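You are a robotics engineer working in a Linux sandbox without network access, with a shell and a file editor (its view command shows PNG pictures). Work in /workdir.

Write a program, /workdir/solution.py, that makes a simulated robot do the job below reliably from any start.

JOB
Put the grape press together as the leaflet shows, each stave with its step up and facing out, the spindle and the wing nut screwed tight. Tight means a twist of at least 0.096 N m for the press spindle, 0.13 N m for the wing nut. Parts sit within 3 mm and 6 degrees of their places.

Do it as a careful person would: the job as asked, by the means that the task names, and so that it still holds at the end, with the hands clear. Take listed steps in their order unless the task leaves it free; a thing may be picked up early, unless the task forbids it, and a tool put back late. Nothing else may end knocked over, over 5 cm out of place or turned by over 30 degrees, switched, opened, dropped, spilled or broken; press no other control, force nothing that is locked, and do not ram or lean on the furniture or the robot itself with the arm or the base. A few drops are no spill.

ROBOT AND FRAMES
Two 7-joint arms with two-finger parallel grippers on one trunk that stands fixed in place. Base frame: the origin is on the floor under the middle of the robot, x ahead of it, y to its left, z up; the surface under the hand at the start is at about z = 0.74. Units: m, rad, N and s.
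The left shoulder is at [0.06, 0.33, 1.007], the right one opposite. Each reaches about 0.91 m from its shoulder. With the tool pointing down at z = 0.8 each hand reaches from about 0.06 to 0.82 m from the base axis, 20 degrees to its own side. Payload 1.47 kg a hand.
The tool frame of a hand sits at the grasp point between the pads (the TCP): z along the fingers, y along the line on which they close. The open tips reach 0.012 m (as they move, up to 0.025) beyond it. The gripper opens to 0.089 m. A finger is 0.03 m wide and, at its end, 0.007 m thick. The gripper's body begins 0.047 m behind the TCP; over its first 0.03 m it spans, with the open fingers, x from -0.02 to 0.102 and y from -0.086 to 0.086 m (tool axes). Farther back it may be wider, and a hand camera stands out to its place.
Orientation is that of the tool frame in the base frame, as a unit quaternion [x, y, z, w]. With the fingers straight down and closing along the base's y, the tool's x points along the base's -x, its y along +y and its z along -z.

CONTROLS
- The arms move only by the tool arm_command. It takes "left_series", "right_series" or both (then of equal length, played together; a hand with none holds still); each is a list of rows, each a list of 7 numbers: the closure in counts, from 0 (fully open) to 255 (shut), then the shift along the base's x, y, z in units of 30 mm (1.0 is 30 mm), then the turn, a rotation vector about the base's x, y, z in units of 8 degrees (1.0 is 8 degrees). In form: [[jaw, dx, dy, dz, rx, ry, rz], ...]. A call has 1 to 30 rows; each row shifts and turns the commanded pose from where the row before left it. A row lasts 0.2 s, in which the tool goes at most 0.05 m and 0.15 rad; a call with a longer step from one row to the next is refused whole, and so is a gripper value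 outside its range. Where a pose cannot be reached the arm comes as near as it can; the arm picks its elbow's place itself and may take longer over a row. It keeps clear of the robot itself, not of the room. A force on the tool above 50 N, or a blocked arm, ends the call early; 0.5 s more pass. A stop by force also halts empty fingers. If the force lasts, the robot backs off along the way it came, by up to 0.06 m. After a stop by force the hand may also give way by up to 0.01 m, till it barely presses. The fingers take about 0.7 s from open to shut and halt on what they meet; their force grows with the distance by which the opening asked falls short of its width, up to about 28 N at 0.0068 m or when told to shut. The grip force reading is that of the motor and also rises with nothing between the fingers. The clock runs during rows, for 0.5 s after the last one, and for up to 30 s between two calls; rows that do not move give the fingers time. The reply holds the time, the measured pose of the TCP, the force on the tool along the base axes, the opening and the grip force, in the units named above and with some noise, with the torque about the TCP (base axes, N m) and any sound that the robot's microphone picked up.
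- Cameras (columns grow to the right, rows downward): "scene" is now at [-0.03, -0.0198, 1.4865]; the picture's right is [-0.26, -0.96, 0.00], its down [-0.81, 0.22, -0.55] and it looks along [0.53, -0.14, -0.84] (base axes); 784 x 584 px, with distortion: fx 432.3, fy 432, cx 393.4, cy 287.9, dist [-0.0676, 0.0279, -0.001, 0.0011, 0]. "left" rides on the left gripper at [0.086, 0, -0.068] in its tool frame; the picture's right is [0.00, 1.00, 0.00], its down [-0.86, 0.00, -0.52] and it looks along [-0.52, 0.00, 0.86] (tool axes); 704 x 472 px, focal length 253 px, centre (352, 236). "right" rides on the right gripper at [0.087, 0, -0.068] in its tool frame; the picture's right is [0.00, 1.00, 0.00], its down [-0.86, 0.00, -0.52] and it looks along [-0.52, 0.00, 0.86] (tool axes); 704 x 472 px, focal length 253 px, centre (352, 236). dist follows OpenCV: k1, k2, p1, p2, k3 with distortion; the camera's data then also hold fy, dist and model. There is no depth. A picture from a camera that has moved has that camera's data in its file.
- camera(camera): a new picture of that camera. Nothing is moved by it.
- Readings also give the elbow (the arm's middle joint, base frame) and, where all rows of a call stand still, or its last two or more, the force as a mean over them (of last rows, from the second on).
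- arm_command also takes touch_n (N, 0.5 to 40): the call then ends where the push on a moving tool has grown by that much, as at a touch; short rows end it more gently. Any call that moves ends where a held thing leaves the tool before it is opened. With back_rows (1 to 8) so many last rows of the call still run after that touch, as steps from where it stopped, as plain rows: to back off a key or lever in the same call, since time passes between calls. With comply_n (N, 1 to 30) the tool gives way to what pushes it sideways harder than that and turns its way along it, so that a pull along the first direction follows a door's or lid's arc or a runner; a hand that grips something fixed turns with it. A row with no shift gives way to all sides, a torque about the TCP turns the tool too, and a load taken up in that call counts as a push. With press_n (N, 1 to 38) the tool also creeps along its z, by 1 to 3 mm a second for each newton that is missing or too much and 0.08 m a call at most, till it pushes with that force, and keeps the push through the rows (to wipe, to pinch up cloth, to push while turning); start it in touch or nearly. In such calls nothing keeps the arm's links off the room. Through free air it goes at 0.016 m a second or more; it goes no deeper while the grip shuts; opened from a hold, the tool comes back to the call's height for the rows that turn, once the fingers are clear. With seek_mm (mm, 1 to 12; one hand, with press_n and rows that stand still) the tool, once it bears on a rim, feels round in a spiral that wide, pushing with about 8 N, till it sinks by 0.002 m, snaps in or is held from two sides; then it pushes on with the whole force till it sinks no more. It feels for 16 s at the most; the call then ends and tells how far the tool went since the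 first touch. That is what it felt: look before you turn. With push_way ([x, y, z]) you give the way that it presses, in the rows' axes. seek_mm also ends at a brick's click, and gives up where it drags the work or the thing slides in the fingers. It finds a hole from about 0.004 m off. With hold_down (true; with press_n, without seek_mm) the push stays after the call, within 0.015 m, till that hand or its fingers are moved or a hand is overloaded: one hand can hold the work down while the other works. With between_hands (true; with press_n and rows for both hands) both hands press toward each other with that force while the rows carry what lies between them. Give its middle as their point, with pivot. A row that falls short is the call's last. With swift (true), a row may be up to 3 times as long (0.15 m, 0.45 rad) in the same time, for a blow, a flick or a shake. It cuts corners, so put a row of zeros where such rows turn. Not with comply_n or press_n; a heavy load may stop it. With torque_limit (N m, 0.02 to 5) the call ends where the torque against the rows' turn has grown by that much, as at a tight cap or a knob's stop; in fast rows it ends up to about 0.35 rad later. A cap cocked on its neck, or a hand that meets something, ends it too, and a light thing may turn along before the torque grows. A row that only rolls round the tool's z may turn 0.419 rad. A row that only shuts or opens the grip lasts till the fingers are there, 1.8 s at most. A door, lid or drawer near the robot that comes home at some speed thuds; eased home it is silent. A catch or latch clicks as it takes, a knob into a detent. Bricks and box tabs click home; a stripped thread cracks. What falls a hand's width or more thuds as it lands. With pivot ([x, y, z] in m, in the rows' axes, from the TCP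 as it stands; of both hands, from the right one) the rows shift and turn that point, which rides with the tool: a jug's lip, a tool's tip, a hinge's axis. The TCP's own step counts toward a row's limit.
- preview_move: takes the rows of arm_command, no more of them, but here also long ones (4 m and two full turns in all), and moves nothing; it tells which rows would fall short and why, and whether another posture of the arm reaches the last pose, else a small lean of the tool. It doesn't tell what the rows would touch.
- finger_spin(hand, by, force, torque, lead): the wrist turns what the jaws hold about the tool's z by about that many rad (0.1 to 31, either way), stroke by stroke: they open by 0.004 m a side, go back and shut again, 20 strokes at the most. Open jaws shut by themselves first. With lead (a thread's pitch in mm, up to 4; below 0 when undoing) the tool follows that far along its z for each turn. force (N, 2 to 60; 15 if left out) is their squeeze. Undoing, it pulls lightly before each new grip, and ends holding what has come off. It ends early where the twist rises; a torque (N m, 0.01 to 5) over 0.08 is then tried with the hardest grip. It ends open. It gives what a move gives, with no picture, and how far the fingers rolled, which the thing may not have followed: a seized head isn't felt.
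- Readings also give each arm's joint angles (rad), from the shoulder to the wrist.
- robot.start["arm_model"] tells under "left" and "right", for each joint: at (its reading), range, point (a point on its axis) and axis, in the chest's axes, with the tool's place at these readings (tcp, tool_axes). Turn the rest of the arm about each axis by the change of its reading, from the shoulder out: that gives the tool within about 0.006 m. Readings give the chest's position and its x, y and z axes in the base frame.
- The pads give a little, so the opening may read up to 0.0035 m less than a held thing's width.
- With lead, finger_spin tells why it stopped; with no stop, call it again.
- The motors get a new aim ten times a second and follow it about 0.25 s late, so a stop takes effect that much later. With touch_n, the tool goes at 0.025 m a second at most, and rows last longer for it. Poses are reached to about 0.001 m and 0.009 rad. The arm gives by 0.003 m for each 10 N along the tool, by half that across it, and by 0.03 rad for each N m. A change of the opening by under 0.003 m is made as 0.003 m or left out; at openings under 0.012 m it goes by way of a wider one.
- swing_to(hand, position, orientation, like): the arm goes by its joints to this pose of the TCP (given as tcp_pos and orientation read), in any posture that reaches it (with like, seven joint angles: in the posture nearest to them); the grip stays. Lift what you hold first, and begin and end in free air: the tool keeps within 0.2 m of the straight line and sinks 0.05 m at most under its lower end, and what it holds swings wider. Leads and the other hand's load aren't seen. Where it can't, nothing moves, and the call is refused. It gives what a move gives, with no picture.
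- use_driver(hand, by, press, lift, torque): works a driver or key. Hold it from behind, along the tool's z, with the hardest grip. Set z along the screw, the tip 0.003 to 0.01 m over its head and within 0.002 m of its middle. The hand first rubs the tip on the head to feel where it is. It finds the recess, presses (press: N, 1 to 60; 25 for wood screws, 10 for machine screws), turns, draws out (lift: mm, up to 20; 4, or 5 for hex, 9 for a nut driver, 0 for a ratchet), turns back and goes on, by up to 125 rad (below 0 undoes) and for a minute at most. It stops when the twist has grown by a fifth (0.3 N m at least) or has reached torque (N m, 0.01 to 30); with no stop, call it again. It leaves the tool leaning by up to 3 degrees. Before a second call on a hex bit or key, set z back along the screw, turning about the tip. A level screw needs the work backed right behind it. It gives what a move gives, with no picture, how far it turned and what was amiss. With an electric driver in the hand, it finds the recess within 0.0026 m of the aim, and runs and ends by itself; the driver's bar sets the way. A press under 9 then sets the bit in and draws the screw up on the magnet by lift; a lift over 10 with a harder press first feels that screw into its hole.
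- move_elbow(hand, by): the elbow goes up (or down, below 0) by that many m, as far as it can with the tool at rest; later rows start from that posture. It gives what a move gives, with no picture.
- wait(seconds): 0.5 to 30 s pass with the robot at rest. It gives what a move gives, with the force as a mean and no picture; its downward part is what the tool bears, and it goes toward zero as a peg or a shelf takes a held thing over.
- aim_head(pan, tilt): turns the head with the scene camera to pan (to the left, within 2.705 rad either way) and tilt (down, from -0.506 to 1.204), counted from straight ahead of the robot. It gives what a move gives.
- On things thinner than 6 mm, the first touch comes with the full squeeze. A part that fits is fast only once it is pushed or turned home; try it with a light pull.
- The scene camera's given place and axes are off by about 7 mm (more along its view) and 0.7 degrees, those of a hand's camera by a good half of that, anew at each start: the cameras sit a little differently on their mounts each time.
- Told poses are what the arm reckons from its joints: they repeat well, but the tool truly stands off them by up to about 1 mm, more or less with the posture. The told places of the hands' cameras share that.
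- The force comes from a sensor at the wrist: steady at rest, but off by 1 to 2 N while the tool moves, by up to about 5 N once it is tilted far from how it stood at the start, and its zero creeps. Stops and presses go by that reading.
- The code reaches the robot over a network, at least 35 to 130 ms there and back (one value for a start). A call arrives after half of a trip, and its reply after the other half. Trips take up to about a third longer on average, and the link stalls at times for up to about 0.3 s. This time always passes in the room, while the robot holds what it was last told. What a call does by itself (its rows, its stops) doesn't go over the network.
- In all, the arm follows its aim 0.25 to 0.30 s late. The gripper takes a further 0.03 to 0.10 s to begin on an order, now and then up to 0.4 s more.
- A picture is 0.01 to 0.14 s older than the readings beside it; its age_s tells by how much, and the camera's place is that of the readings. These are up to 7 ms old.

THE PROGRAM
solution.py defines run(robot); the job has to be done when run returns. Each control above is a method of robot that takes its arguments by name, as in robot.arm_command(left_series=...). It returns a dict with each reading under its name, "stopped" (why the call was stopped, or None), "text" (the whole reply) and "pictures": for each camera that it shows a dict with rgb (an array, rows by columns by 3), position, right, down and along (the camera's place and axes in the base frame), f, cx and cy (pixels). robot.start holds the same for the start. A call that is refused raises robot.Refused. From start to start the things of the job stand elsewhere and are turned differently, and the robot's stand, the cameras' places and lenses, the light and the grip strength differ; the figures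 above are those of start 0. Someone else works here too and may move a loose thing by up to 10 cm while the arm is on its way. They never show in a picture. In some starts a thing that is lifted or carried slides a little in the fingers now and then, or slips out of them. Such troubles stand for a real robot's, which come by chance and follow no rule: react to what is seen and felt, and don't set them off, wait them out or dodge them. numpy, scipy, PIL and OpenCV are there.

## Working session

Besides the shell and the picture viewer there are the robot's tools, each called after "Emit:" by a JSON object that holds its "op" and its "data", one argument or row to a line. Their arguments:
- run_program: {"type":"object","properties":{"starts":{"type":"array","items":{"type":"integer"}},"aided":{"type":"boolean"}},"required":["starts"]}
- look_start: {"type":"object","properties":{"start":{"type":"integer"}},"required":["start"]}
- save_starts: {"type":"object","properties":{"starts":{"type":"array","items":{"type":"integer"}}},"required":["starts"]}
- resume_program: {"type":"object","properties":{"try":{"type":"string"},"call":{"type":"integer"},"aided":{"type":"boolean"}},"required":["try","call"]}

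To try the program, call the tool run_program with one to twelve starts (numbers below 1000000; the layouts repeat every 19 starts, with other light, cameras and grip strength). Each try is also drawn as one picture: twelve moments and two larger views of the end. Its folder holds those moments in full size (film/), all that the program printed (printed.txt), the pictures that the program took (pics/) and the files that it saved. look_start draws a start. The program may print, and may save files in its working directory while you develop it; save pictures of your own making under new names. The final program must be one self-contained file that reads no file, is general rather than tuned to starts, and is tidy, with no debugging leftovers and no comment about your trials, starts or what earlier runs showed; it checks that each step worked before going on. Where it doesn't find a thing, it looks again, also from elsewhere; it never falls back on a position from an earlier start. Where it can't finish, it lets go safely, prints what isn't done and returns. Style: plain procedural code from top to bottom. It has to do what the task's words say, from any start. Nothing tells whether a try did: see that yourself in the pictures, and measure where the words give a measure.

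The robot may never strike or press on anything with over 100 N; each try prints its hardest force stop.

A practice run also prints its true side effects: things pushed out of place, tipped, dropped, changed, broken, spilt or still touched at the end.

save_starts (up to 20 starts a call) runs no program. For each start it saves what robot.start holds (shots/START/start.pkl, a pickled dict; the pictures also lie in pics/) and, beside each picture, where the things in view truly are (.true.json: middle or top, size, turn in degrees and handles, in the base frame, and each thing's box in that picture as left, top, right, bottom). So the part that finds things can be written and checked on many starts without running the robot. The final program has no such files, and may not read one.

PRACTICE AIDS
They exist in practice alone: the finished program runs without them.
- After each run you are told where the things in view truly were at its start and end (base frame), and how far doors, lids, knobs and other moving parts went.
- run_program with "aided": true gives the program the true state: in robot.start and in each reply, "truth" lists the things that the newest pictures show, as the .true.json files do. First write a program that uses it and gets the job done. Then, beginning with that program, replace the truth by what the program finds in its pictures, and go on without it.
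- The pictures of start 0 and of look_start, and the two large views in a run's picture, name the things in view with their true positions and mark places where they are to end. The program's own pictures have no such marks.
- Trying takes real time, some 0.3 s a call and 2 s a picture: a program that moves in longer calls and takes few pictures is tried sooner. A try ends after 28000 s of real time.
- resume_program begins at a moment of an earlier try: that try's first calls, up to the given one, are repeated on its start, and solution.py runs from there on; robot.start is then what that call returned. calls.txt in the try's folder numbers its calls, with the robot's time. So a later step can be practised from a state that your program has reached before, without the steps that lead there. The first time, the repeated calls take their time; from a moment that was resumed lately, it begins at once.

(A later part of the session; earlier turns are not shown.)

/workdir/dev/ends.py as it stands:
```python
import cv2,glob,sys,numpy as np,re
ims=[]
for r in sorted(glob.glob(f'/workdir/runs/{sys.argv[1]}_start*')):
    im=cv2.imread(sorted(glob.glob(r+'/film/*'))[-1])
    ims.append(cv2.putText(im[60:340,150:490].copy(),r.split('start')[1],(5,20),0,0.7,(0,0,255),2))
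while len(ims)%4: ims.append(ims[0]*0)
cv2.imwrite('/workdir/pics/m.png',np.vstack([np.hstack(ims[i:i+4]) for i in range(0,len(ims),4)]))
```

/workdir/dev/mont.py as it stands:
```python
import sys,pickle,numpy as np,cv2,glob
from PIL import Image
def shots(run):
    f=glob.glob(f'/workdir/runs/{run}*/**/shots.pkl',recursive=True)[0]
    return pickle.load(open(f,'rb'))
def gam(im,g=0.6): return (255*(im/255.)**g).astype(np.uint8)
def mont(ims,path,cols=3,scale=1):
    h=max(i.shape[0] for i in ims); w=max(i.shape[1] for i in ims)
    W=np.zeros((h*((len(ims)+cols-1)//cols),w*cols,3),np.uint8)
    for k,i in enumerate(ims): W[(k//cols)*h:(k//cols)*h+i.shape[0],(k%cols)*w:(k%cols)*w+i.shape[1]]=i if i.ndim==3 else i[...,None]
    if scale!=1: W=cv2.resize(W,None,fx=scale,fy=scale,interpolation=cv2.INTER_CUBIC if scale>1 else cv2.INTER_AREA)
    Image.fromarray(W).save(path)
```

Emit:
{"op": "run_program", "data": {
  "starts": [152,153,154,155,156,157,158,159,160,161,162,163]
}}

```text
start 152: the program ran to its end; ended at 1268 s after 647 calls; force stops 0; side effects: none; picture: runs/031_start152/film.png
truly, at the start (base frame, m): press base middle [0.499, -0.19, 0.774], turned -90.0 degrees; drain disc middle [0.357, -0.57, 0.748], turned 14.0 degrees; pocket hoop middle [0.545, -0.44, 0.751], turned -90.0 degrees; oak stave middle [0.539, 0.227, 0.798], turned -92.0 degrees; oak stave middle [0.538, 0.177, 0.798], turned -92.0 degrees; oak stave middle [0.536, 0.127, 0.798], turned -92.0 degrees; oak stave middle [0.534, 0.077, 0.798], turned -92.0 degrees; oak stave middle [0.532, 0.027, 0.798], turned -92.0 degrees; oak stave middle [0.53, -0.023, 0.798], turned -92.0 degrees; oak stave middle [0.599, 0.225, 0.798], turned -92.0 degrees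; oak stave middle [0.598, 0.175, 0.798], turned -92.0 degrees; oak stave middle [0.596, 0.125, 0.798], turned -92.0 degrees; oak stave middle [0.594, 0.075, 0.798], turned -92.0 degrees; oak stave middle [0.592, 0.025, 0.798], turned -92.0 degrees; oak stave middle [0.59, -0.025, 0.798], turned -92.0 degrees; top hoop middle [0.373, 0.066, 0.75], turned -82.0 degrees
truly, at the end (base frame, m): press base middle [0.499, -0.19, 0.774], turned -90.0 degrees; pocket hoop middle [0.512, -0.189, 0.791], turned -90.0 degrees; oak stave middle [0.437, -0.19, 0.832], turned -90.0 degrees; oak stave middle [0.511, -0.115, 0.832], turned -180.0 degrees; oak stave middle [0.548, -0.125, 0.832], turned 150.0 degrees; oak stave middle [0.586, -0.189, 0.832], turned 90.0 degrees; oak stave middle [0.549, -0.253, 0.832], turned 30.0 degrees; oak stave middle [0.512, -0.263, 0.832], turned 0.0 degrees; oak stave middle [0.474, -0.126, 0.832], turned -150.0 degrees; oak stave middle [0.447, -0.153, 0.832], turned -120.0 degrees; oak stave middle [0.448, -0.227, 0.832], turned -60.0 degrees; oak stave middle [0.475, -0.254, 0.832], turned -30.0 degrees; oak stave middle [0.576, -0.152, 0.832], turned 120.0 degrees; oak stave middle [0.576, -0.226, 0.832], turned 60.0 degrees; top hoop middle [0.512, -0.189, 0.877], turned -127.0 degrees; pressing plate middle [0.512, -0.19, 0.824], turned -11.0 degrees
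END calls 647 cpu 49

start 153: the program ran to its end; ended at 1321 s after 680 calls; force stops 0; side effects: none; picture: runs/031_start153/film.png
truly, at the start (base frame, m): press base middle [0.449, -0.14, 0.774], turned -90.0 degrees; drain disc middle [0.326, -0.671, 0.748], turned 149.0 degrees; pocket hoop middle [0.495, -0.39, 0.751], turned -90.0 degrees; oak stave middle [0.499, 0.313, 0.798], turned -96.0 degrees; oak stave middle [0.494, 0.264, 0.798], turned -96.0 degrees; oak stave middle [0.488, 0.214, 0.798], turned -96.0 degrees; oak stave middle [0.482, 0.164, 0.798], turned -96.0 degrees; oak stave middle [0.477, 0.115, 0.798], turned -96.0 degrees; oak stave middle [0.471, 0.065, 0.798], turned -96.0 degrees; oak stave middle [0.559, 0.307, 0.798], turned -96.0 degrees; oak stave middle [0.553, 0.257, 0.798], turned -96.0 degrees; oak stave middle [0.548, 0.207, 0.798], turned -96.0 degrees; oak stave middle [0.542, 0.158, 0.798], turned -96.0 degrees; oak stave middle [0.536, 0.108, 0.798], turned -96.0 degrees; oak stave middle [0.531, 0.058, 0.798], turned -96.0 degrees; top hoop middle [0.334, 0.073, 0.75], turned -86.0 degrees
truly, at the end (base frame, m): press base middle [0.449, -0.14, 0.774], turned -90.0 degrees; pocket hoop middle [0.461, -0.139, 0.791], turned -90.0 degrees; oak stave middle [0.397, -0.176, 0.832], turned -60.0 degrees; oak stave middle [0.461, -0.066, 0.832], turned -180.0 degrees; oak stave middle [0.525, -0.103, 0.832], turned 120.0 degrees; oak stave middle [0.535, -0.14, 0.832], turned 90.0 degrees; oak stave middle [0.499, -0.203, 0.832], turned 30.0 degrees; oak stave middle [0.462, -0.213, 0.832], turned 0.0 degrees; oak stave middle [0.424, -0.075, 0.832], turned -150.0 degrees; oak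 stave middle [0.397, -0.102, 0.832], turned -120.0 degrees; oak stave middle [0.387, -0.139, 0.832], turned -90.0 degrees; oak stave middle [0.424, -0.203, 0.832], turned -30.0 degrees; oak stave middle [0.498, -0.075, 0.832], turned 150.0 degrees; oak stave middle [0.525, -0.176, 0.832], turned 60.0 degrees; top hoop middle [0.461, -0.139, 0.877], turned -149.0 degrees; pressing plate middle [0.461, -0.139, 0.824], turned 54.0 degrees
END calls 680 cpu 46

start 154: the program ran to its end; ended at 1566 s after 814 calls; force stops 0; side effects: none; picture: runs/031_start154/film.png
truly, at the start (base frame, m): press base middle [0.599, -0.14, 0.774], turned -90.0 degrees; drain disc middle [0.44, -0.535, 0.748], turned 143.0 degrees; pocket hoop middle [0.635, -0.397, 0.751], turned -88.0 degrees; oak stave middle [0.654, 0.297, 0.798], turned -91.0 degrees; oak stave middle [0.653, 0.247, 0.798], turned -91.0 degrees; oak stave middle [0.652, 0.197, 0.798], turned -91.0 degrees; oak stave middle [0.651, 0.147, 0.798], turned -91.0 degrees; oak stave middle [0.649, 0.097, 0.798], turned -91.0 degrees; oak stave middle [0.648, 0.047, 0.798], turned -91.0 degrees; oak stave middle [0.714, 0.296, 0.798], turned -91.0 degrees; oak stave middle [0.713, 0.246, 0.798], turned -91.0 degrees; oak stave middle [0.712, 0.196, 0.798], turned -91.0 degrees; oak stave middle [0.71, 0.146, 0.798], turned -91.0 degrees; oak stave middle [0.709, 0.096, 0.798], turned -91.0 degrees; oak stave middle [0.708, 0.046, 0.798], turned -91.0 degrees; top hoop middle [0.5, 0.098, 0.75], turned -99.0 degrees
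truly, at the end (base frame, m): press base middle [0.599, -0.14, 0.774], turned -90.0 degrees; pocket hoop middle [0.612, -0.139, 0.791], turned -90.0 degrees; oak stave middle [0.648, -0.074, 0.832], turned 150.0 degrees; oak stave middle [0.676, -0.102, 0.832], turned 120.0 degrees; oak stave middle [0.686, -0.139, 0.832], turned 90.0 degrees; oak stave middle [0.649, -0.203, 0.832], turned 30.0 degrees; oak stave middle [0.676, -0.175, 0.832], turned 60.0 degrees; oak stave middle [0.613, -0.213, 0.832], turned 0.0 degrees; oak stave middle [0.547, -0.103, 0.832], turned -120.0 degrees; oak stave middle [0.538, -0.14, 0.832], turned -90.0 degrees; oak stave middle [0.548, -0.177, 0.832], turned -60.0 degrees; oak stave middle [0.611, -0.065, 0.832], turned 180.0 degrees; oak stave middle [0.575, -0.204, 0.832], turned -30.0 degrees; oak stave middle [0.574, -0.075, 0.832], turned -150.0 degrees; top hoop middle [0.612, -0.139, 0.877], turned -128.0 degrees; pressing plate middle [0.612, -0.139, 0.824], turned -54.0 degrees
TROUBLE c98 the drain disc isn't between the fingers
END calls 814 cpu 77

start 155: the program ran to its end; ended at 1310 s after 673 calls; force stops 0; side effects: none; picture: runs/031_start155/film.png
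truly, at the start (base frame, m): press base middle [0.48, -0.041, 0.774], turned -87.0 degrees; drain disc middle [0.382, -0.509, 0.748], turned 96.0 degrees; pocket hoop middle [0.536, -0.288, 0.751], turned -91.0 degrees; oak stave middle [0.535, 0.354, 0.798], turned -67.0 degrees; oak stave middle [0.555, 0.308, 0.798], turned -67.0 degrees; oak stave middle [0.574, 0.263, 0.798], turned -67.0 degrees; oak stave middle [0.594, 0.217, 0.798], turned -67.0 degrees; oak stave middle [0.614, 0.171, 0.798], turned -67.0 degrees; oak stave middle [0.634, 0.125, 0.798], turned -67.0 degrees; oak stave middle [0.59, 0.378, 0.798], turned -67.0 degrees; oak stave middle [0.61, 0.332, 0.798], turned -67.0 degrees; oak stave middle [0.63, 0.286, 0.798], turned -67.0 degrees; oak stave middle [0.649, 0.24, 0.798], turned -67.0 degrees; oak stave middle [0.669, 0.195, 0.798], turned -67.0 degrees; oak stave middle [0.689, 0.149, 0.798], turned -67.0 degrees; top hoop middle [0.393, 0.192, 0.75], turned -89.0 degrees
truly, at the end (base frame, m): press base middle [0.48, -0.041, 0.774], turned -87.0 degrees; pocket hoop middle [0.492, -0.04, 0.791], turned -87.0 degrees; oak stave middle [0.495, -0.114, 0.832], turned 3.0 degrees; oak stave middle [0.532, -0.103, 0.832], turned 33.0 degrees; oak stave middle [0.558, -0.075, 0.832], turned 62.0 degrees; oak stave middle [0.566, -0.037, 0.832], turned 92.0 degrees; oak stave middle [0.554, 0.0, 0.832], turned 123.0 degrees; oak stave middle [0.43, -0.08, 0.832], turned -57.0 degrees; oak stave middle [0.526, 0.025, 0.832], turned 153.0 degrees; oak stave middle [0.489, 0.034, 0.832], turned -178.0 degrees; oak stave middle [0.458, -0.106, 0.832], turned -27.0 degrees; oak stave middle [0.418, -0.044, 0.832], turned -88.0 degrees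; oak stave middle [0.426, -0.007, 0.832], turned -117.0 degrees; oak stave middle [0.452, 0.022, 0.832], turned -148.0 degrees; top hoop middle [0.492, -0.04, 0.877], turned -161.0 degrees; pressing plate middle [0.493, -0.04, 0.824], turned 8.0 degrees
TROUBLE c588 the wing nut slipped out of the fingers [299.1 -30.3 793.7|65.8 t0.1]
END calls 673 cpu 62

start 156: the program ran to its end; ended at 1240 s after 638 calls; force stops 0; side effects: none; picture: runs/031_start156/film.png
truly, at the start (base frame, m): press base middle [0.449, -0.14, 0.774], turned -90.0 degrees; drain disc middle [0.313, -0.522, 0.748], turned 11.0 degrees; pocket hoop middle [0.493, -0.39, 0.751], turned -91.0 degrees; oak stave middle [0.54, 0.29, 0.798], turned -82.0 degrees; oak stave middle [0.547, 0.24, 0.798], turned -82.0 degrees; oak stave middle [0.554, 0.191, 0.798], turned -82.0 degrees; oak stave middle [0.561, 0.141, 0.798], turned -82.0 degrees; oak stave middle [0.569, 0.092, 0.798], turned -82.0 degrees; oak stave middle [0.576, 0.042, 0.798], turned -82.0 degrees; oak stave middle [0.599, 0.298, 0.798], turned -82.0 degrees; oak stave middle [0.606, 0.249, 0.798], turned -82.0 degrees; oak stave middle [0.613, 0.199, 0.798], turned -82.0 degrees; oak stave middle [0.621, 0.15, 0.798], turned -82.0 degrees; oak stave middle [0.628, 0.1, 0.798], turned -82.0 degrees; oak stave middle [0.635, 0.051, 0.798], turned -82.0 degrees; top hoop middle [0.352, 0.106, 0.75], turned -76.0 degrees
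truly, at the end (base frame, m): press base middle [0.449, -0.14, 0.774], turned -90.0 degrees; pocket hoop middle [0.462, -0.139, 0.791], turned -90.0 degrees; oak stave middle [0.498, -0.075, 0.832], turned 150.0 degrees; oak stave middle [0.536, -0.139, 0.832], turned 90.0 degrees; oak stave middle [0.526, -0.101, 0.832], turned 120.0 degrees; oak stave middle [0.525, -0.176, 0.832], turned 60.0 degrees; oak stave middle [0.499, -0.204, 0.832], turned 30.0 degrees; oak stave middle [0.462, -0.213, 0.832], turned 0.0 degrees; oak stave middle [0.387, -0.14, 0.832], turned -90.0 degrees; oak stave middle [0.461, -0.065, 0.832], turned -180.0 degrees; oak stave middle [0.398, -0.177, 0.832], turned -60.0 degrees; oak stave middle [0.397, -0.103, 0.832], turned -120.0 degrees; oak stave middle [0.424, -0.076, 0.832], turned -150.0 degrees; oak stave middle [0.425, -0.203, 0.832], turned -30.0 degrees; top hoop middle [0.462, -0.139, 0.877], turned -139.0 degrees; pressing plate middle [0.463, -0.14, 0.824], turned 7.0 degrees
## doubt c137 stave 0.48
END calls 638 cpu 61

start 157: the program ran to its end; ended at 914 s after 498 calls; force stops 0; side effects: none; picture: runs/031_start157/film.png
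truly, at the start (base frame, m): press base middle [0.449, -0.14, 0.774], turned -90.0 degrees; drain disc middle [0.335, -0.63, 0.748], turned -147.0 degrees; pocket hoop middle [0.495, -0.39, 0.751], turned -90.0 degrees; oak stave middle [0.532, 0.268, 0.798], turned -92.0 degrees; oak stave middle [0.53, 0.218, 0.798], turned -92.0 degrees; oak stave middle [0.528, 0.168, 0.798], turned -92.0 degrees; oak stave middle [0.526, 0.118, 0.798], turned -92.0 degrees; oak stave middle [0.524, 0.068, 0.798], turned -92.0 degrees; oak stave middle [0.521, 0.018, 0.798], turned -92.0 degrees; oak stave middle [0.592, 0.266, 0.798], turned -92.0 degrees; oak stave middle [0.59, 0.216, 0.798], turned -92.0 degrees; oak stave middle [0.588, 0.166, 0.798], turned -92.0 degrees; oak stave middle [0.586, 0.116, 0.798], turned -92.0 degrees; oak stave middle [0.584, 0.066, 0.798], turned -92.0 degrees; oak stave middle [0.581, 0.016, 0.798], turned -92.0 degrees; top hoop middle [0.324, 0.099, 0.75], turned 169.0 degrees
truly, at the end (base frame, m): press base middle [0.449, -0.14, 0.774], turned -90.0 degrees; drain disc middle [0.462, -0.14, 0.788], turned -52.0 degrees; pocket hoop middle [0.462, -0.139, 0.791], turned -90.0 degrees; oak stave middle [0.398, -0.176, 0.832], turned -60.0 degrees; oak stave middle [0.462, -0.065, 0.832], turned 180.0 degrees; oak stave middle [0.5, -0.076, 0.832], turned 150.0 degrees; oak stave middle [0.536, -0.14, 0.832], turned 90.0 degrees; oak stave middle [0.499, -0.204, 0.832], turned 30.0 degrees; oak stave middle [0.461, -0.214, 0.832], turned 0.0 degrees; oak stave middle [0.426, -0.075, 0.832], turned -150.0 degrees; oak stave middle [0.399, -0.102, 0.833], turned -121.0 degrees; oak stave middle [0.389, -0.139, 0.832], turned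 -90.0 degrees; oak stave middle [0.424, -0.203, 0.832], turned -30.0 degrees; oak stave middle [0.526, -0.103, 0.832], turned 120.0 degrees; oak stave middle [0.526, -0.177, 0.833], turned 60.0 degrees; top hoop middle [0.462, -0.14, 0.877], turned 92.0 degrees
TROUBLE c450 the spindle slipped out of the fingers [536.6 -362.3 1056.3|121.7 t0.9]
TROUBLE c460 the spindle isn't between the fingers
TROUBLE c471 the spindle isn't between the fingers
TROUBLE c482 the spindle isn't between the fingers
TROUBLE c493 the spindle isn't between the fingers
Not done, because the spindle isn't between the fingers: the spindle, the pressing plate, the first block, the second block, the wing nut.
END calls 498 cpu 40

start 158: the program ran to its end; ended at 1204 s after 630 calls; force stops 0; side effects: none; picture: runs/031_start158/film.png
truly, at the start (base frame, m): press base middle [0.549, -0.04, 0.774], turned -90.0 degrees; drain disc middle [0.387, -0.46, 0.748], turned -117.0 degrees; pocket hoop middle [0.592, -0.313, 0.751], turned -90.0 degrees; oak stave middle [0.584, 0.38, 0.798], turned -89.0 degrees; oak stave middle [0.585, 0.33, 0.798], turned -89.0 degrees; oak stave middle [0.585, 0.28, 0.798], turned -89.0 degrees; oak stave middle [0.586, 0.23, 0.798], turned -89.0 degrees; oak stave middle [0.586, 0.18, 0.798], turned -89.0 degrees; oak stave middle [0.587, 0.13, 0.798], turned -89.0 degrees; oak stave middle [0.644, 0.38, 0.798], turned -89.0 degrees; oak stave middle [0.645, 0.33, 0.798], turned -89.0 degrees; oak stave middle [0.645, 0.28, 0.798], turned -89.0 degrees; oak stave middle [0.646, 0.23, 0.798], turned -89.0 degrees; oak stave middle [0.646, 0.18, 0.798], turned -89.0 degrees; oak stave middle [0.647, 0.13, 0.798], turned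 -89.0 degrees; top hoop middle [0.447, 0.2, 0.75], turned -90.0 degrees
truly, at the end (base frame, m): press base middle [0.549, -0.04, 0.774], turned -90.0 degrees; pocket hoop middle [0.562, -0.039, 0.791], turned -90.0 degrees; oak stave middle [0.599, 0.024, 0.832], turned 150.0 degrees; oak stave middle [0.625, -0.003, 0.832], turned 120.0 degrees; oak stave middle [0.636, -0.04, 0.832], turned 90.0 degrees; oak stave middle [0.598, -0.103, 0.832], turned 30.0 degrees; oak stave middle [0.561, -0.114, 0.832], turned 0.0 degrees; oak stave middle [0.626, -0.077, 0.832], turned 60.0 degrees; oak stave middle [0.525, 0.025, 0.832], turned -150.0 degrees; oak stave middle [0.498, -0.002, 0.832], turned -120.0 degrees; oak stave middle [0.488, -0.039, 0.832], turned -90.0 degrees; oak stave middle [0.524, -0.104, 0.832], turned -30.0 degrees; oak stave middle [0.562, 0.034, 0.832], turned 180.0 degrees; oak stave middle [0.497, -0.077, 0.832], turned -60.0 degrees; top hoop middle [0.561, -0.039, 0.877], turned -121.0 degrees; pressing plate middle [0.562, -0.04, 0.824], turned -44.0 degrees
END calls 630 cpu 48

start 159: the program ran to its end; ended at 1498 s after 769 calls; force stops 0; side effects: none; picture: runs/031_start159/film.png
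truly, at the start (base frame, m): press base middle [0.549, -0.09, 0.774], turned -90.0 degrees; drain disc middle [0.41, -0.57, 0.748], turned 0.0 degrees; pocket hoop middle [0.594, -0.325, 0.751], turned -90.0 degrees; oak stave middle [0.685, 0.349, 0.798], turned -100.0 degrees; oak stave middle [0.676, 0.3, 0.798], turned -100.0 degrees; oak stave middle [0.667, 0.251, 0.798], turned -100.0 degrees; oak stave middle [0.658, 0.202, 0.798], turned -100.0 degrees; oak stave middle [0.649, 0.153, 0.798], turned -100.0 degrees; oak stave middle [0.64, 0.103, 0.798], turned -100.0 degrees; oak stave middle [0.744, 0.339, 0.798], turned -100.0 degrees; oak stave middle [0.735, 0.289, 0.798], turned -100.0 degrees; oak stave middle [0.726, 0.24, 0.798], turned -100.0 degrees; oak stave middle [0.717, 0.191, 0.798], turned -100.0 degrees; oak stave middle [0.708, 0.142, 0.798], turned -100.0 degrees; oak stave middle [0.699, 0.093, 0.798], turned -100.0 degrees; top hoop middle [0.509, 0.133, 0.75], turned 174.0 degrees
truly, at the end (base frame, m): press base middle [0.549, -0.09, 0.774], turned -90.0 degrees; pocket hoop middle [0.561, -0.089, 0.791], turned -90.0 degrees; oak stave middle [0.525, -0.153, 0.832], turned -30.0 degrees; oak stave middle [0.625, -0.052, 0.832], turned 120.0 degrees; oak stave middle [0.635, -0.089, 0.832], turned 90.0 degrees; oak stave middle [0.626, -0.126, 0.832], turned 60.0 degrees; oak stave middle [0.599, -0.153, 0.832], turned 30.0 degrees; oak stave middle [0.562, -0.163, 0.832], turned 0.0 degrees; oak stave middle [0.524, -0.025, 0.832], turned -150.0 degrees; oak stave middle [0.497, -0.052, 0.832], turned -120.0 degrees; oak stave middle [0.488, -0.09, 0.832], turned -90.0 degrees; oak stave middle [0.498, -0.126, 0.832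], turned -60.0 degrees; oak stave middle [0.561, -0.015, 0.832], turned -180.0 degrees; oak stave middle [0.598, -0.025, 0.832], turned 150.0 degrees; top hoop middle [0.561, -0.088, 0.877], turned 141.0 degrees; pressing plate middle [0.562, -0.089, 0.824], turned -19.0 degrees
END calls 768 cpu 64

start 160: the program ran to its end; ended at 1253 s after 640 calls; force stops 0; side effects: none; picture: runs/031_start160/film.png
truly, at the start (base frame, m): press base middle [0.499, -0.04, 0.774], turned -90.0 degrees; drain disc middle [0.365, -0.503, 0.748], turned -17.0 degrees; pocket hoop middle [0.533, -0.273, 0.751], turned -88.0 degrees; oak stave middle [0.626, 0.402, 0.798], turned -101.0 degrees; oak stave middle [0.617, 0.353, 0.798], turned -101.0 degrees; oak stave middle [0.607, 0.304, 0.798], turned -101.0 degrees; oak stave middle [0.598, 0.255, 0.798], turned -101.0 degrees; oak stave middle [0.589, 0.206, 0.798], turned -101.0 degrees; oak stave middle [0.58, 0.156, 0.798], turned -101.0 degrees; oak stave middle [0.685, 0.391, 0.798], turned -101.0 degrees; oak stave middle [0.676, 0.342, 0.798], turned -101.0 degrees; oak stave middle [0.666, 0.293, 0.798], turned -101.0 degrees; oak stave middle [0.657, 0.244, 0.798], turned -101.0 degrees; oak stave middle [0.648, 0.194, 0.798], turned -101.0 degrees; oak stave middle [0.639, 0.145, 0.798], turned -101.0 degrees; top hoop middle [0.348, 0.214, 0.75], turned 57.0 degrees
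truly, at the end (base frame, m): press base middle [0.499, -0.04, 0.774], turned -90.0 degrees; pocket hoop middle [0.512, -0.04, 0.791], turned -90.0 degrees; oak stave middle [0.448, -0.077, 0.832], turned -60.0 degrees; oak stave middle [0.549, 0.025, 0.832], turned 150.0 degrees; oak stave middle [0.586, -0.039, 0.832], turned 90.0 degrees; oak stave middle [0.577, -0.076, 0.832], turned 60.0 degrees; oak stave middle [0.549, -0.104, 0.832], turned 30.0 degrees; oak stave middle [0.512, -0.114, 0.832], turned 0.0 degrees; oak stave middle [0.476, 0.024, 0.832], turned -150.0 degrees; oak stave middle [0.449, -0.003, 0.832], turned -120.0 degrees; oak stave middle [0.438, -0.04, 0.832], turned -90.0 degrees; oak stave middle [0.475, -0.104, 0.832], turned -30.0 degrees; oak stave middle [0.512, 0.034, 0.832], turned -180.0 degrees; oak stave middle [0.576, -0.002, 0.832], turned 120.0 degrees; top hoop middle [0.511, -0.04, 0.877], turned -47.0 degrees; pressing plate middle [0.512, -0.039, 0.824], turned -24.0 degrees
END calls 640 cpu 64

start 161: the program ran to its end; ended at 1356 s after 705 calls; force stops 0; side effects: none; picture: runs/031_start161/film.png
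truly, at the start (base frame, m): press base middle [0.45, -0.04, 0.774], turned -90.0 degrees; drain disc middle [0.303, -0.403, 0.748], turned -97.0 degrees; pocket hoop middle [0.486, -0.3, 0.751], turned -89.0 degrees; oak stave middle [0.618, 0.386, 0.798], turned -100.0 degrees; oak stave middle [0.608, 0.336, 0.798], turned -100.0 degrees; oak stave middle [0.599, 0.287, 0.798], turned -100.0 degrees; oak stave middle [0.59, 0.238, 0.798], turned -100.0 degrees; oak stave middle [0.581, 0.189, 0.798], turned -100.0 degrees; oak stave middle [0.572, 0.14, 0.798], turned -100.0 degrees; oak stave middle [0.677, 0.375, 0.798], turned -100.0 degrees; oak stave middle [0.667, 0.326, 0.798], turned -100.0 degrees; oak stave middle [0.658, 0.276, 0.798], turned -100.0 degrees; oak stave middle [0.649, 0.227, 0.798], turned -100.0 degrees; oak stave middle [0.64, 0.178, 0.798], turned -100.0 degrees; oak stave middle [0.631, 0.129, 0.798], turned -100.0 degrees; top hoop middle [0.437, 0.186, 0.75], turned -85.0 degrees
truly, at the end (base frame, m): press base middle [0.45, -0.04, 0.774], turned -90.0 degrees; pocket hoop middle [0.462, -0.04, 0.791], turned -90.0 degrees; oak stave middle [0.398, -0.077, 0.832], turned -60.0 degrees; oak stave middle [0.526, -0.002, 0.832], turned 120.0 degrees; oak stave middle [0.536, -0.039, 0.832], turned 90.0 degrees; oak stave middle [0.526, -0.077, 0.832], turned 60.0 degrees; oak stave middle [0.499, -0.104, 0.832], turned 30.0 degrees; oak stave middle [0.462, -0.114, 0.832], turned 0.0 degrees; oak stave middle [0.425, 0.025, 0.832], turned -150.0 degrees; oak stave middle [0.398, -0.002, 0.832], turned -120.0 degrees; oak stave middle [0.388, -0.04, 0.832], turned -90.0 degrees; oak stave middle [0.425, -0.103, 0.832],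 turned -30.0 degrees; oak stave middle [0.462, 0.035, 0.832], turned -180.0 degrees; oak stave middle [0.499, 0.025, 0.832], turned 150.0 degrees; top hoop middle [0.463, -0.04, 0.877], turned -128.0 degrees; pressing plate middle [0.462, -0.04, 0.824], turned -3.0 degrees
TROUBLE c102 the pocket hoop slipped out of the fingers [423.0 -339.5 888.4|121.3 t0.1]
## doubt c264 stave 0.48
TROUBLE c468 the top hoop slipped out of the fingers [357.5 188.3 883.2|-90.6 t0.1]
END calls 705 cpu 61

start 162: the program ran to its end; ended at 1266 s after 662 calls; force stops 0; side effects: none; picture: runs/031_start162/film.png
truly, at the start (base frame, m): press base middle [0.549, -0.04, 0.774], turned -90.0 degrees; drain disc middle [0.392, -0.526, 0.748], turned 88.0 degrees; pocket hoop middle [0.587, -0.312, 0.751], turned 89.0 degrees; oak stave middle [0.567, 0.429, 0.798], turned -85.0 degrees; oak stave middle [0.572, 0.379, 0.798], turned -85.0 degrees; oak stave middle [0.576, 0.329, 0.798], turned -85.0 degrees; oak stave middle [0.58, 0.28, 0.798], turned -85.0 degrees; oak stave middle [0.585, 0.23, 0.798], turned -85.0 degrees; oak stave middle [0.589, 0.18, 0.798], turned -85.0 degrees; oak stave middle [0.627, 0.434, 0.798], turned -85.0 degrees; oak stave middle [0.632, 0.384, 0.798], turned -85.0 degrees; oak stave middle [0.636, 0.335, 0.798], turned -85.0 degrees; oak stave middle [0.64, 0.285, 0.798], turned -85.0 degrees; oak stave middle [0.645, 0.235, 0.798], turned -85.0 degrees; oak stave middle [0.649, 0.185, 0.798], turned -85.0 degrees; top hoop middle [0.428, 0.234, 0.75], turned -11.0 degrees
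truly, at the end (base frame, m): press base middle [0.549, -0.04, 0.774], turned -90.0 degrees; pocket hoop middle [0.561, -0.039, 0.791], turned 90.0 degrees; oak stave middle [0.598, 0.025, 0.832], turned 150.0 degrees; oak stave middle [0.625, -0.002, 0.832], turned 120.0 degrees; oak stave middle [0.635, -0.039, 0.832], turned 90.0 degrees; oak stave middle [0.598, -0.103, 0.832], turned 30.0 degrees; oak stave middle [0.561, -0.113, 0.832], turned 0.0 degrees; oak stave middle [0.625, -0.076, 0.832], turned 60.0 degrees; oak stave middle [0.524, 0.025, 0.832], turned -150.0 degrees; oak stave middle [0.497, -0.002, 0.832], turned -120.0 degrees; oak stave middle [0.487, -0.039, 0.832], turned -90.0 degrees; oak stave middle [0.524, -0.103, 0.832], turned -30.0 degrees; oak stave middle [0.561, 0.035, 0.832], turned 180.0 degrees; oak stave middle [0.497, -0.076, 0.832], turned -60.0 degrees; top hoop middle [0.561, -0.038, 0.877], turned -71.0 degrees; pressing plate middle [0.561, -0.04, 0.824], turned 98.0 degrees
END calls 662 cpu 50

start 163: the program ran to its end; ended at 1302 s after 652 calls; force stops 0; side effects: none; picture: runs/031_start163/film.png
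truly, at the start (base frame, m): press base middle [0.499, -0.04, 0.774], turned -90.0 degrees; drain disc middle [0.349, -0.401, 0.748], turned 85.0 degrees; pocket hoop middle [0.535, -0.297, 0.751], turned -93.0 degrees; oak stave middle [0.6, 0.413, 0.798], turned -103.0 degrees; oak stave middle [0.588, 0.364, 0.798], turned -103.0 degrees; oak stave middle [0.577, 0.315, 0.798], turned -103.0 degrees; oak stave middle [0.565, 0.267, 0.798], turned -103.0 degrees; oak stave middle [0.554, 0.218, 0.798], turned -103.0 degrees; oak stave middle [0.542, 0.169, 0.798], turned -103.0 degrees; oak stave middle [0.658, 0.399, 0.798], turned -103.0 degrees; oak stave middle [0.647, 0.35, 0.798], turned -103.0 degrees; oak stave middle [0.635, 0.302, 0.798], turned -103.0 degrees; oak stave middle [0.624, 0.253, 0.798], turned -103.0 degrees; oak stave middle [0.612, 0.204, 0.798], turned -103.0 degrees; oak stave middle [0.601, 0.156, 0.798], turned -103.0 degrees; top hoop middle [0.392, 0.186, 0.75], turned 3.0 degrees
truly, at the end (base frame, m): press base middle [0.499, -0.04, 0.774], turned -90.0 degrees; pocket hoop middle [0.511, -0.039, 0.791], turned -90.0 degrees; oak stave middle [0.437, -0.039, 0.832], turned -90.0 degrees; oak stave middle [0.511, 0.035, 0.832], turned -180.0 degrees; oak stave middle [0.585, -0.039, 0.832], turned 90.0 degrees; oak stave middle [0.575, -0.076, 0.832], turned 60.0 degrees; oak stave middle [0.548, -0.103, 0.832], turned 30.0 degrees; oak stave middle [0.511, -0.113, 0.832], turned 0.0 degrees; oak stave middle [0.474, 0.025, 0.832], turned -150.0 degrees; oak stave middle [0.447, -0.002, 0.832], turned -120.0 degrees; oak stave middle [0.447, -0.077, 0.832], turned -60.0 degrees; oak stave middle [0.474, -0.103, 0.832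], turned -30.0 degrees; oak stave middle [0.548, 0.025, 0.832], turned 150.0 degrees; oak stave middle [0.575, -0.002, 0.832], turned 120.0 degrees; top hoop middle [0.511, -0.038, 0.877], turned -72.0 degrees; pressing plate middle [0.512, -0.039, 0.824], turned -14.0 degrees
END calls 652 cpu 48
```

```bash
cd /workdir; python3 dev/ends.py 031; grep -n "STEP 16" -A45 runs/031_start157/log.txt | cut -c1-220 | head -70; cat dev/t.py
```

```text
510:STEP 16 the spindle  call 438 cpu 39
511- c439 824 l travel/swing [299.1 360.5 1100.5|0.3 t0.3] F[0.2, 0.9, 0.3] T[-0.15, 0.04, 0.01] w14.7 
512- c440 827 r travel/swing [516.6 -541.7 939.8|89.8 t0.3] F[0.8, 0.4, 1.1] T[-0.04, 0.13, -0.01] w22.0 
513- c441 828 r sight/travel [516.5 -541.4 924.0|89.7 t0.3] F[0.5, 0.2, 1.0] T[-0.01, 0.09, -0.01] w22.0 
514- c442 830 r sight/set_jaws [516.5 -541.4 924.0|89.7 t0.3] F[0.6, 0.1, 0.9] T[0.01, 0.1, -0.01] w36.0 
515-   FIT v443 sight/refit spindle's stand [516.8 -542.1 740.0|-0.3 t0.0] q0.95 moved [0.4 -0.5 -0.4|-0.0 t0.0]
516- c444 831 r fetch/grasp [516.8 -541.8 888.2|89.7 t0.3] F[0.6, 0.1, 0.9] T[0.02, 0.09, -0.01] w36.0 
517- c445 834 r fetch/grasp [516.5 -541.6 858.6|89.7 t0.3] F[0.3, 0.3, 1.1] T[-0.03, 0.06, -0.01] w36.0 
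518- c446 836 r fetch/grasp [516.7 -541.7 848.4|89.7 t0.3] F[0.5, 0.0, 0.9] T[0.02, 0.08, 0.0] w36.0 
519- c447 837 r grasp/set_jaws [516.7 -541.7 848.5|89.7 t0.2] F[0.6, 0.0, 1.1] T[0.01, 0.09, 0.0] w16.0 
520- c448 840 r grasp/rise [516.8 -542.1 908.1|89.7 t0.2] F[0.5, 0.1, -1.2] T[0.0, 0.08, -0.01] w16.0 
521- c449 842 r bring/travel [516.4 -542.0 1056.1|89.7 t0.3] F[0.2, 0.0, -1.1] T[0.03, 0.02, -0.01] w16.0 
522- c450 843 r travel/swing [536.6 -362.3 1056.3|121.7 t0.9] F[-2.7, -0.2, 0.5] T[0.12, -0.36, -0.03] w0.0 ['heard: thud', 'stopped (right hand): the held thing left the tool; the commanded pose is now the measured one'
523-TROUBLE c450 the spindle slipped out of the fingers [536.6 -362.3 1056.3|121.7 t0.9]
524- c451 845 r let_go/set_jaws [539.0 -344.4 1059.8|123.3 t0.8] F[0.5, 0.3, 1.0] T[-0.03, 0.08, -0.01] w10.0 
525- c452 847 r let_go/rise [538.6 -359.6 1083.9|121.4 t0.3] F[0.4, 0.0, 0.8] T[0.02, 0.07, -0.01] w10.0 
526:STEP 16 the spindle  call 452 cpu 39
527- c453 848 r travel/swing [516.3 -542.4 940.3|89.7 t0.0] F[0.5, 0.3, 1.4] T[-0.03, 0.09, -0.01] w10.0 
528- c454 850 r sight/travel [516.8 -541.4 923.1|89.8 t0.1] F[0.6, -0.1, 1.2] T[0.03, 0.09, 0.0] w10.0 
529- c455 851 r sight/set_jaws [516.8 -541.4 923.1|89.8 t0.1] F[0.6, -0.1, 1.2] T[0.02, 0.09, -0.01] w36.0 
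530-   FIT v456 sight/refit spindle's stand [516.6 -541.8 740.0|-0.3 t0.0] q0.86 moved [-0.2 0.3 -0.3|-0.0 t0.0]
531- c457 853 r fetch/grasp [516.9 -541.6 887.7|89.8 t0.1] F[0.2, 0.0, 1.1] T[0.01, 0.05, 0.01] w36.0 
532- c458 856 r fetch/grasp [516.6 -541.8 858.0|89.8 t0.1] F[0.1, 0.1, 1.4] T[0.0, 0.02, -0.01] w36.0 
533- c459 857 r fetch/grasp [516.3 -541.6 848.2|89.8 t0.1] F[0.3, 0.1, 1.2] T[0.01, 0.04, 0.0] w36.0 
534- c460 859 r grasp/set_jaws [516.3 -541.6 848.3|89.8 t0.1] F[0.1, 0.0, 1.3] T[0.01, 0.02, 0.0] w0.0 
535-TROUBLE c460 the spindle isn't between the fingers
536- c461 860 r let_go/set_jaws [516.3 -541.6 848.3|89.8 t0.1] F[0.1, 0.0, 1.3] T[0.02, 0.02, 0.0] w10.0 
537- c462 862 r let_go/rise [516.7 -541.9 873.3|89.8 t0.1] F[0.3, 0.3, 1.0] T[-0.02, 0.05, -0.01] w10.0 
538:STEP 16 the spindle  call 462 cpu 39
539- c463 863 r sight/travel [516.3 -541.7 939.9|89.8 t0.1] F[0.2, 0.0, 1.3] T[0.02, 0.03, -0.01] w10.0 
540- c464 864 r travel/swing [516.3 -541.7 939.7|89.8 t0.1] F[0.4, 0.0, 1.2] T[0.01, 0.04, -0.02] w10.0 
541- c465 866 r sight/travel [516.5 -541.9 923.2|89.8 t0.1] F[0.4, -0.1, 1.0] T[0.03, 0.07, -0.01] w10.0 
542- c466 867 r sight/set_jaws [516.4 -541.9 923.1|89.8 t0.1] F[0.4, 0.0, 1.0] T[0.01, 0.06, 0.0] w36.0 
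543-   FIT v467 sight/refit spindle's stand [516.5 -541.8 740.1|-0.2 t0.0] q0.86 moved [-0.0 -0.0 -0.3|0.1 t0.0]
544- c468 869 r fetch/grasp [516.6 -541.9 887.9|89.8 t0.1] F[0.2, 0.1, 1.2] T[-0.01, 0.04, 0.0] w36.0 
545- c469 871 r fetch/grasp [516.8 -542.0 858.1|89.8 t0.1] F[0.2, -0.1, 1.2] T[0.03, 0.04, 0.0] w36.0 
546- c470 873 r fetch/grasp [515.9 -542.1 848.4|89.8 t0.1] F[0.3, 0.1, 1.2] T[0.0, 0.05, -0.02] w36.0 
547- c471 875 r grasp/set_jaws [515.9 -542.1 848.4|89.8 t0.1] F[0.3, 0.1, 1.2] T[-0.01, 0.04, -0.01] w0.0 
548-TROUBLE c471 the spindle isn't between the fingers
549- c472 876 r let_go/set_jaws [515.9 -542.1 848.4|89.8 t0.1] F[0.4, 0.0, 1.2] T[0.02, 0.06, -0.01] w10.0 
550- c473 878 r let_go/rise [516.6 -542.0 873.2|89.8 t0.1] F[0.5, 0.3, 0.7] T[-0.01, 0.08, -0.01] w10.0 
551:STEP 16 the spindle  call 473 cpu 40
552- c474 879 r sight/travel [516.4 -542.0 940.1|89.8 t0.1] F[0.2, 0.1, 0.9] T[0.02, 0.03, -0.01] w10.0 
553- c475 880 r travel/swing [516.4 -542.0 939.8|89.8 t0.1] F[0.3, 0.1, 0.9] T[0.01, 0.04, 0.0] w10.0 
554- c476 882 r sight/travel [516.4 -542.0 923.3|89.8 t0.1] F[0.4, 0.3, 1.0] T[-0.04, 0.05, 0.0] w10.0 
555- c477 883 r sight/set_jaws [516.4 -542.0 923.3|89.8 t0.1] F[0.4, 0.3, 1.2] T[-0.03, 0.05, 0.0] w36.0 
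556-   FIT v478 sight/refit spindle's stand [516.5 -542.0 740.0|-0.2 t0.0] q0.86 moved [-0.0 -0.3 -0.4|-0.0 t0.0]
557- c479 885 r fetch/grasp [516.2 -542.1 888.0|89.8 t0.1] F[0.4, 0.2, 1.1] T[-0.01, 0.06, 0.0] w36.0 
558- c480 887 r fetch/grasp [516.2 -542.2 857.9|89.8 t0.1] F[0.2, 0.2, 1.3] T[-0.01, 0.03, 0.0] w36.0 
559- c481 889 r fetch/grasp [516.8 -542.1 847.9|89.8 t0.1] F[0.4, 0.0, 1.3] T[0.01, 0.05, 0.0] w36.0 
560- c482 890 r grasp/set_jaws [516.8 -542.2 847.9|89.8 t0.1] F[0.3, 0.0, 1.3] T[0.01, 0.05, -0.01] w0.0 
561-TROUBLE c482 the spindle isn't between the fingers
562- c483 892 r let_go/set_jaws [516.8 -542.2 847.9|89.8 t0.1] F[0.4, 0.0, 1.2] T[0.02, 0.06, 0.0] w10.0 
563- c484 894 r let_go/rise [516.7 -542.5 872.8|89.8 t0.1] F[0.4, 0.2, 1.1] T[-0.01, 0.06, 0.0] w10.0 
564:STEP 16 the spindle  call 484 cpu 40
565- c485 895 r sight/travel [516.3 -542.2 940.1|89.8 t0.1] F[0.1, 0.5, 1.0] T[-0.07, 0.02, -0.01] w10.0 
566- c486 896 r travel/swing [516.3 -542.2 939.8|89.8 t0.1] F[0.1, 0.5, 0.9] T[-0.06, 0.01, -0.01] w10.0 
567- c487 897 r sight/travel [516.3 -542.3 923.5|89.8 t0.1] F[0.3, 0.3, 1.1] T[-0.03, 0.04, 0.0] w10.0 
568- c488 899 r sight/set_jaws [516.3 -542.4 923.5|89.8 t0.1] F[0.4, 0.4, 1.1] T[-0.04, 0.05, -0.01] w36.0 
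569-   FIT v489 sight/refit spindle's stand [516.3 -542.2 740.0|-0.2 t0.0] q0.82 moved [-0.1 -0.1 -0.3|0.0 t0.0]
570- c490 901 r fetch/grasp [516.3 -542.3 888.0|89.8 t0.1] F[0.5, 0.2, 1.4] T[-0.02, 0.07, 0.0] w36.0 
571- c491 903 r fetch/grasp [516.2 -542.3 858.5|89.8 t0.1] F[0.6, 0.1, 1.1] T[-0.01, 0.09, -0.01] w36.0 
572- c492 905 r fetch/grasp [516.7 -541.9 848.5|89.8 t0.1] F[0.2, 0.2, 1.3] T[-0.02, 0.04, -0.01] w36.0 
573- c493 907 r grasp/set_jaws [516.7 -542.0 848.6|89.8 t0.1] F[0.2, 0.3, 1.4] T[-0.02, 0.03, -0.01] w0.0 
574-TROUBLE c493 the spindle isn't between the fingers
575- c494 908 r let_go/set_jaws [516.7 -542.0 848.6|89.8 t0.1] F[0.2, 0.2, 1.2] T[-0.02, 0.03, -0.01] w10.0 
576- c495 910 r let_go/rise [516.7 -541.8 873.2|89.8 t0.1] F[0.3, 0.4, 0.8] T[-0.04, 0.05, -0.01] w10.0 
577-Not done, because the spindle isn't between the fingers: the spindle, the pressing plate, the first block, the second block, the wing nut.
578- c496 910 l travel/swing [299.9 360.0 1100.1|0.1 t0.2] F[0.5, 1.1, 0.1] T[-0.17, 0.08, 0.01] w14.7 
579- c497 912 r attempt/travel [516.6 -541.7 940.7|89.8 t0.1] F[0.5, 0.2, 1.1] T[-0.01, 0.08, 0.01] w10.0 
import sys,glob,pickle,json,time
sys.path.insert(0,'/workdir/dev')
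from mont import shots,gam,mont
exec(''.join(open(f).read() for f in sorted(glob.glob('/workdir/src/*.py')) if not f.endswith('99_hook.py')))
np.set_printoptions(suppress=True,linewidth=170,precision=2)
CAM=pose_of([0.0865,0,-0.068]); _a=np.arcsin(0.5185); CAM[:3,:3]=np.array([[0,1,0],[-np.cos(_a),0,-np.sin(_a)],[-np.sin(_a),0,np.cos(_a)]]).T
def load(run):
    s=shots(run)
    for h in ('left','right'):
        cs=[c for c in s if c['hand']==h]
        if not cs: continue
        Ts=[]
        for c in cs:
            T=pose_of(c['tcp']); T[:3,:3]=Rotation.from_quat(c['quat']).as_matrix(); Ts.append(inverse(T)@told_camera(c))
        T=np.median(Ts,0); T[:3,:3]=Rotation.from_matrix(T[:3,:3]).as_matrix()
        state[h]=dict(camera=T,mount=np.zeros(6))
    V=[]
    for c in s:
        if c['hand']=='scene': continue
        v=make_view(c['hand'],c,c['w']); v['name']=c['name']; v['rgb']=c['rgb']; V.append(v)
    return V,s[0].get('T')
def show(v,part,pose,half=None,k=4,solids=(),found=True):
    e=moved(pose,part['edges']); px=project(v,e[:,:3])
    vis=in_picture(v,px)&~hidden(v,e[:,:3],[*v['solids'],*moved_solids(pose,part['solids']),*solids])
    q=px[vis] if vis.any() else px
    c=(q.min(0)+q.max(0))/2; half=half or int((q.max(0)-q.min(0)).max()/2+10)
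    x0,y0=int(c[0]-half),int(c[1]-half); 
    if k is None or k>20: k=(k or 500)/(2*half)
    M=np.array([[k,0,-k*x0],[0,k,-k*y0]],float)
    im=cv2.warpAffine(gam(v['rgb'],0.6),M,(int(2*half*k),int(2*half*k)),flags=cv2.INTER_CUBIC)
    for p in px[vis]: cv2.circle(im,(int(round((p[0]-x0)*k*8)),int(round((p[1]-y0)*k*8))),8,(0,255,0),-1,cv2.LINE_AA,3)
    return im
def residuals(items,part):
    """items: (view,pose,mount,solids). Per edge group: offset along the level normal and in z (mm)."""
    for gi,g in enumerate(part['groups']):
        A=[];b=[];nv=0;nc=0
        sub=dict(part,edges=g)
        for v,pose,mount,sol in items:
            state[v['hand']]['mount']=mount
            m=match(v,sub,pose,2,sol); nv+=m['visible']; nc+=m['close']
            if not len(m['points']): continue
            idx=[np.argmin(abs(g[:,:3]-p).sum(1)) for p in m['points']]; t=g[idx,3:]
            n=np.c_[t[:,1],-t[:,0],0*t[:,0]]; z=np.tile([0,0,1.],(len(t),1))
            if abs(t[0,2])>0.9: n=np.tile([1.,0,0],(len(t),1)); z=np.tile([0,1.,0],(len(t),1))
            f=lambda d:((project(v,carry(pose,m['points']+d))-m['pixels'])*m['normals']).sum(1)
            e=f(0); A.append(np.c_[f(n*1e-3)-e,f(z*1e-3)-e]); b.append(-e)
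        if not A: print(gi,'none'); continue
        A=np.vstack(A); b=np.concatenate(b); x=np.zeros(2)
        for _ in range(20):
            w=1/(1+((A@x-b)/0.4)**2); x=np.linalg.solve(A.T@(A*w[:,None])+np.eye(2)*1e-1,A.T@(b*w))
        print(gi,'p0',g[0,:3]*1000,'out,z',x,'n',len(b),'vis',nv,'close %.2f'%(nc/max(nv,1)),'mad %.2f'%np.median(abs(A@x-b)))
RUNS=['013_start19','013_start21']+['014_start%d'%k for k in (0,9,26,30,35,41)]
def profile(items,r,z,solids=(),reach=2.5,bins=180):
    part=shape([ring(r,z,bins)],solids); A=[];B=[]
    for v,pose,mount,sol in items:
        state[v['hand']]['mount']=mount; m=match(v,part,pose,reach,sol)
        if not len(m['points']): continue
        c=inverse(pose)@camera_of(v); d=np.c_[(m['pixels']-v['centre'])/v['f'],np.ones(len(m['pixels']))]@c[:3,:3].T
        P=c[:3,3]+d*((z-c[2,3])/d[:,2])[:,None]; A.append(np.arctan2(P[:,1],P[:,0])); B.append(np.hypot(P[:,0],P[:,1]))
    A=np.concatenate(A);B=np.concatenate(B); k=np.round(A/2/np.pi*bins).astype(int)%bins
    pr=np.array([np.median(B[k==i]) if (k==i).any() else np.nan for i in range(bins)]); pr[np.isnan(pr)]=np.nanmean(pr)
    F=np.fft.rfft(pr-pr.mean())/bins*2; top=np.argsort(-abs(F))[:3]
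    print('mean %.2f'%(pr.mean()*1e3),[(int(n),round(abs(F[n])*1e3,2),round(-np.degrees(np.angle(F[n]))/max(n,1),1)) for n in top],'min %.2f max %.2f'%(pr.min()*1e3,pr.max()*1e3))
    return pr
def tune(make,x,items,slack,rounds=4):
    """items: list of [views,pose,mount,solids]; fits geometry parameters (mm) with a free pose per item."""
    names=list(x); v0=np.array([x[n] for n in names],float)
    mk=lambda v:make(**{n:a*1e-3 for n,a in zip(names,v)})
    for it in range(rounds):
        part=mk(v0); D=[(mk(v0+np.eye(len(v0))[i]*1e-4)['edges'][:,:3]-part['edges'][:,:3])/1e-4 for i in range(len(v0))]
        from scipy.spatial import cKDTree
        tree=cKDTree(part['edges'][:,:3]); N=np.eye(len(v0))*3.; g=np.zeros(len(v0)); Q=[]
        for I in items:
            vs,p,m,sol=I; state[vs[0]['hand']]['mount']=m; p,q=fit(vs,part,p,slack,sol,reaches=(2.5,2,1.5)); I[1]=p; Q.append(q); rows=[];es=[]
            for v in vs:
                mm=match(v,part,p,2,sol)
                if not len(mm['points']): continue
                idx=tree.query(mm['points'])[1]; f=lambda P:((project(v,carry(p,P))-mm['pixels'])*mm['normals']).sum(1)
                e=f(mm['points']); rows.append(np.c_[np.array([(f(mm['points']+d[idx]*1e-2)-e)/1e-2 for d in D]).T,np.array([(f(carry(nudge(np.eye(6)[i]*1e-5),mm['points']))-e)/1e-5*slack[i] for i in range(6)]).T]); es.append(e)
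            A=np.vstack(rows); e=np.concatenate(es); w=1/(1+(e/0.5)**2); H=A.T@(A*w[:,None]); b=A.T@(e*w); n=len(v0)
            C=np.linalg.inv(H[n:,n:]+np.eye(6)*0.36); N+=H[:n,:n]-H[:n,n:]@C@H[n:,:n]; g+=b[:n]-H[:n,n:]@C@b[n:]
        v0=v0-1.5*np.linalg.solve(N,g)
    print({n:round(float(a),2) for n,a in zip(names,v0)},'q',np.array(Q))
    return mk(v0)
def loadrun(run):
    D=pickle.load(open(f'/workdir/runs/{run}/dev.pkl','rb')); V={}
    for d in D['views']:
        p=dict(d['picture']); p['rgb']=cv2.imdecode(p['rgb'],1); h=d['hand']
        state[h]=dict(camera=d['camera'],mount=d['mount'])
        v=make_view(h,p,d['w']); v.update(rgb=p['rgb'],dev=d); V[d['n']]=v
    return V
def use(v): state[v['hand']]=dict(camera=v['dev']['camera'],mount=v['dev']['mount'],table=0.74); return v
def fitted(v,name,k=-1): return [f for f in v['dev']['fits'] if f[0]==name][k][1]
def at(run,n,D={}):
    """Restores the state of the step that view n belongs to."""
    if run not in D: D[run]=pickle.load(open(f'/workdir/runs/{run}/dev.pkl','rb'))['snaps']
    k=max(k for k in D[run] if k[0]<n); state.update(pickle.loads(D[run][k]))
    known={p['name']:p for p in globals().values() if isinstance(p,dict) and 'sparse' in p}
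    state['built']=[(known[p['name']],s) for p,s in state['built']]
    for th in state['loose']: th['part']=known.get(th['part']['name'],th['part']) if 'rack' not in th['part']['name'] else th['part']
    return k
```

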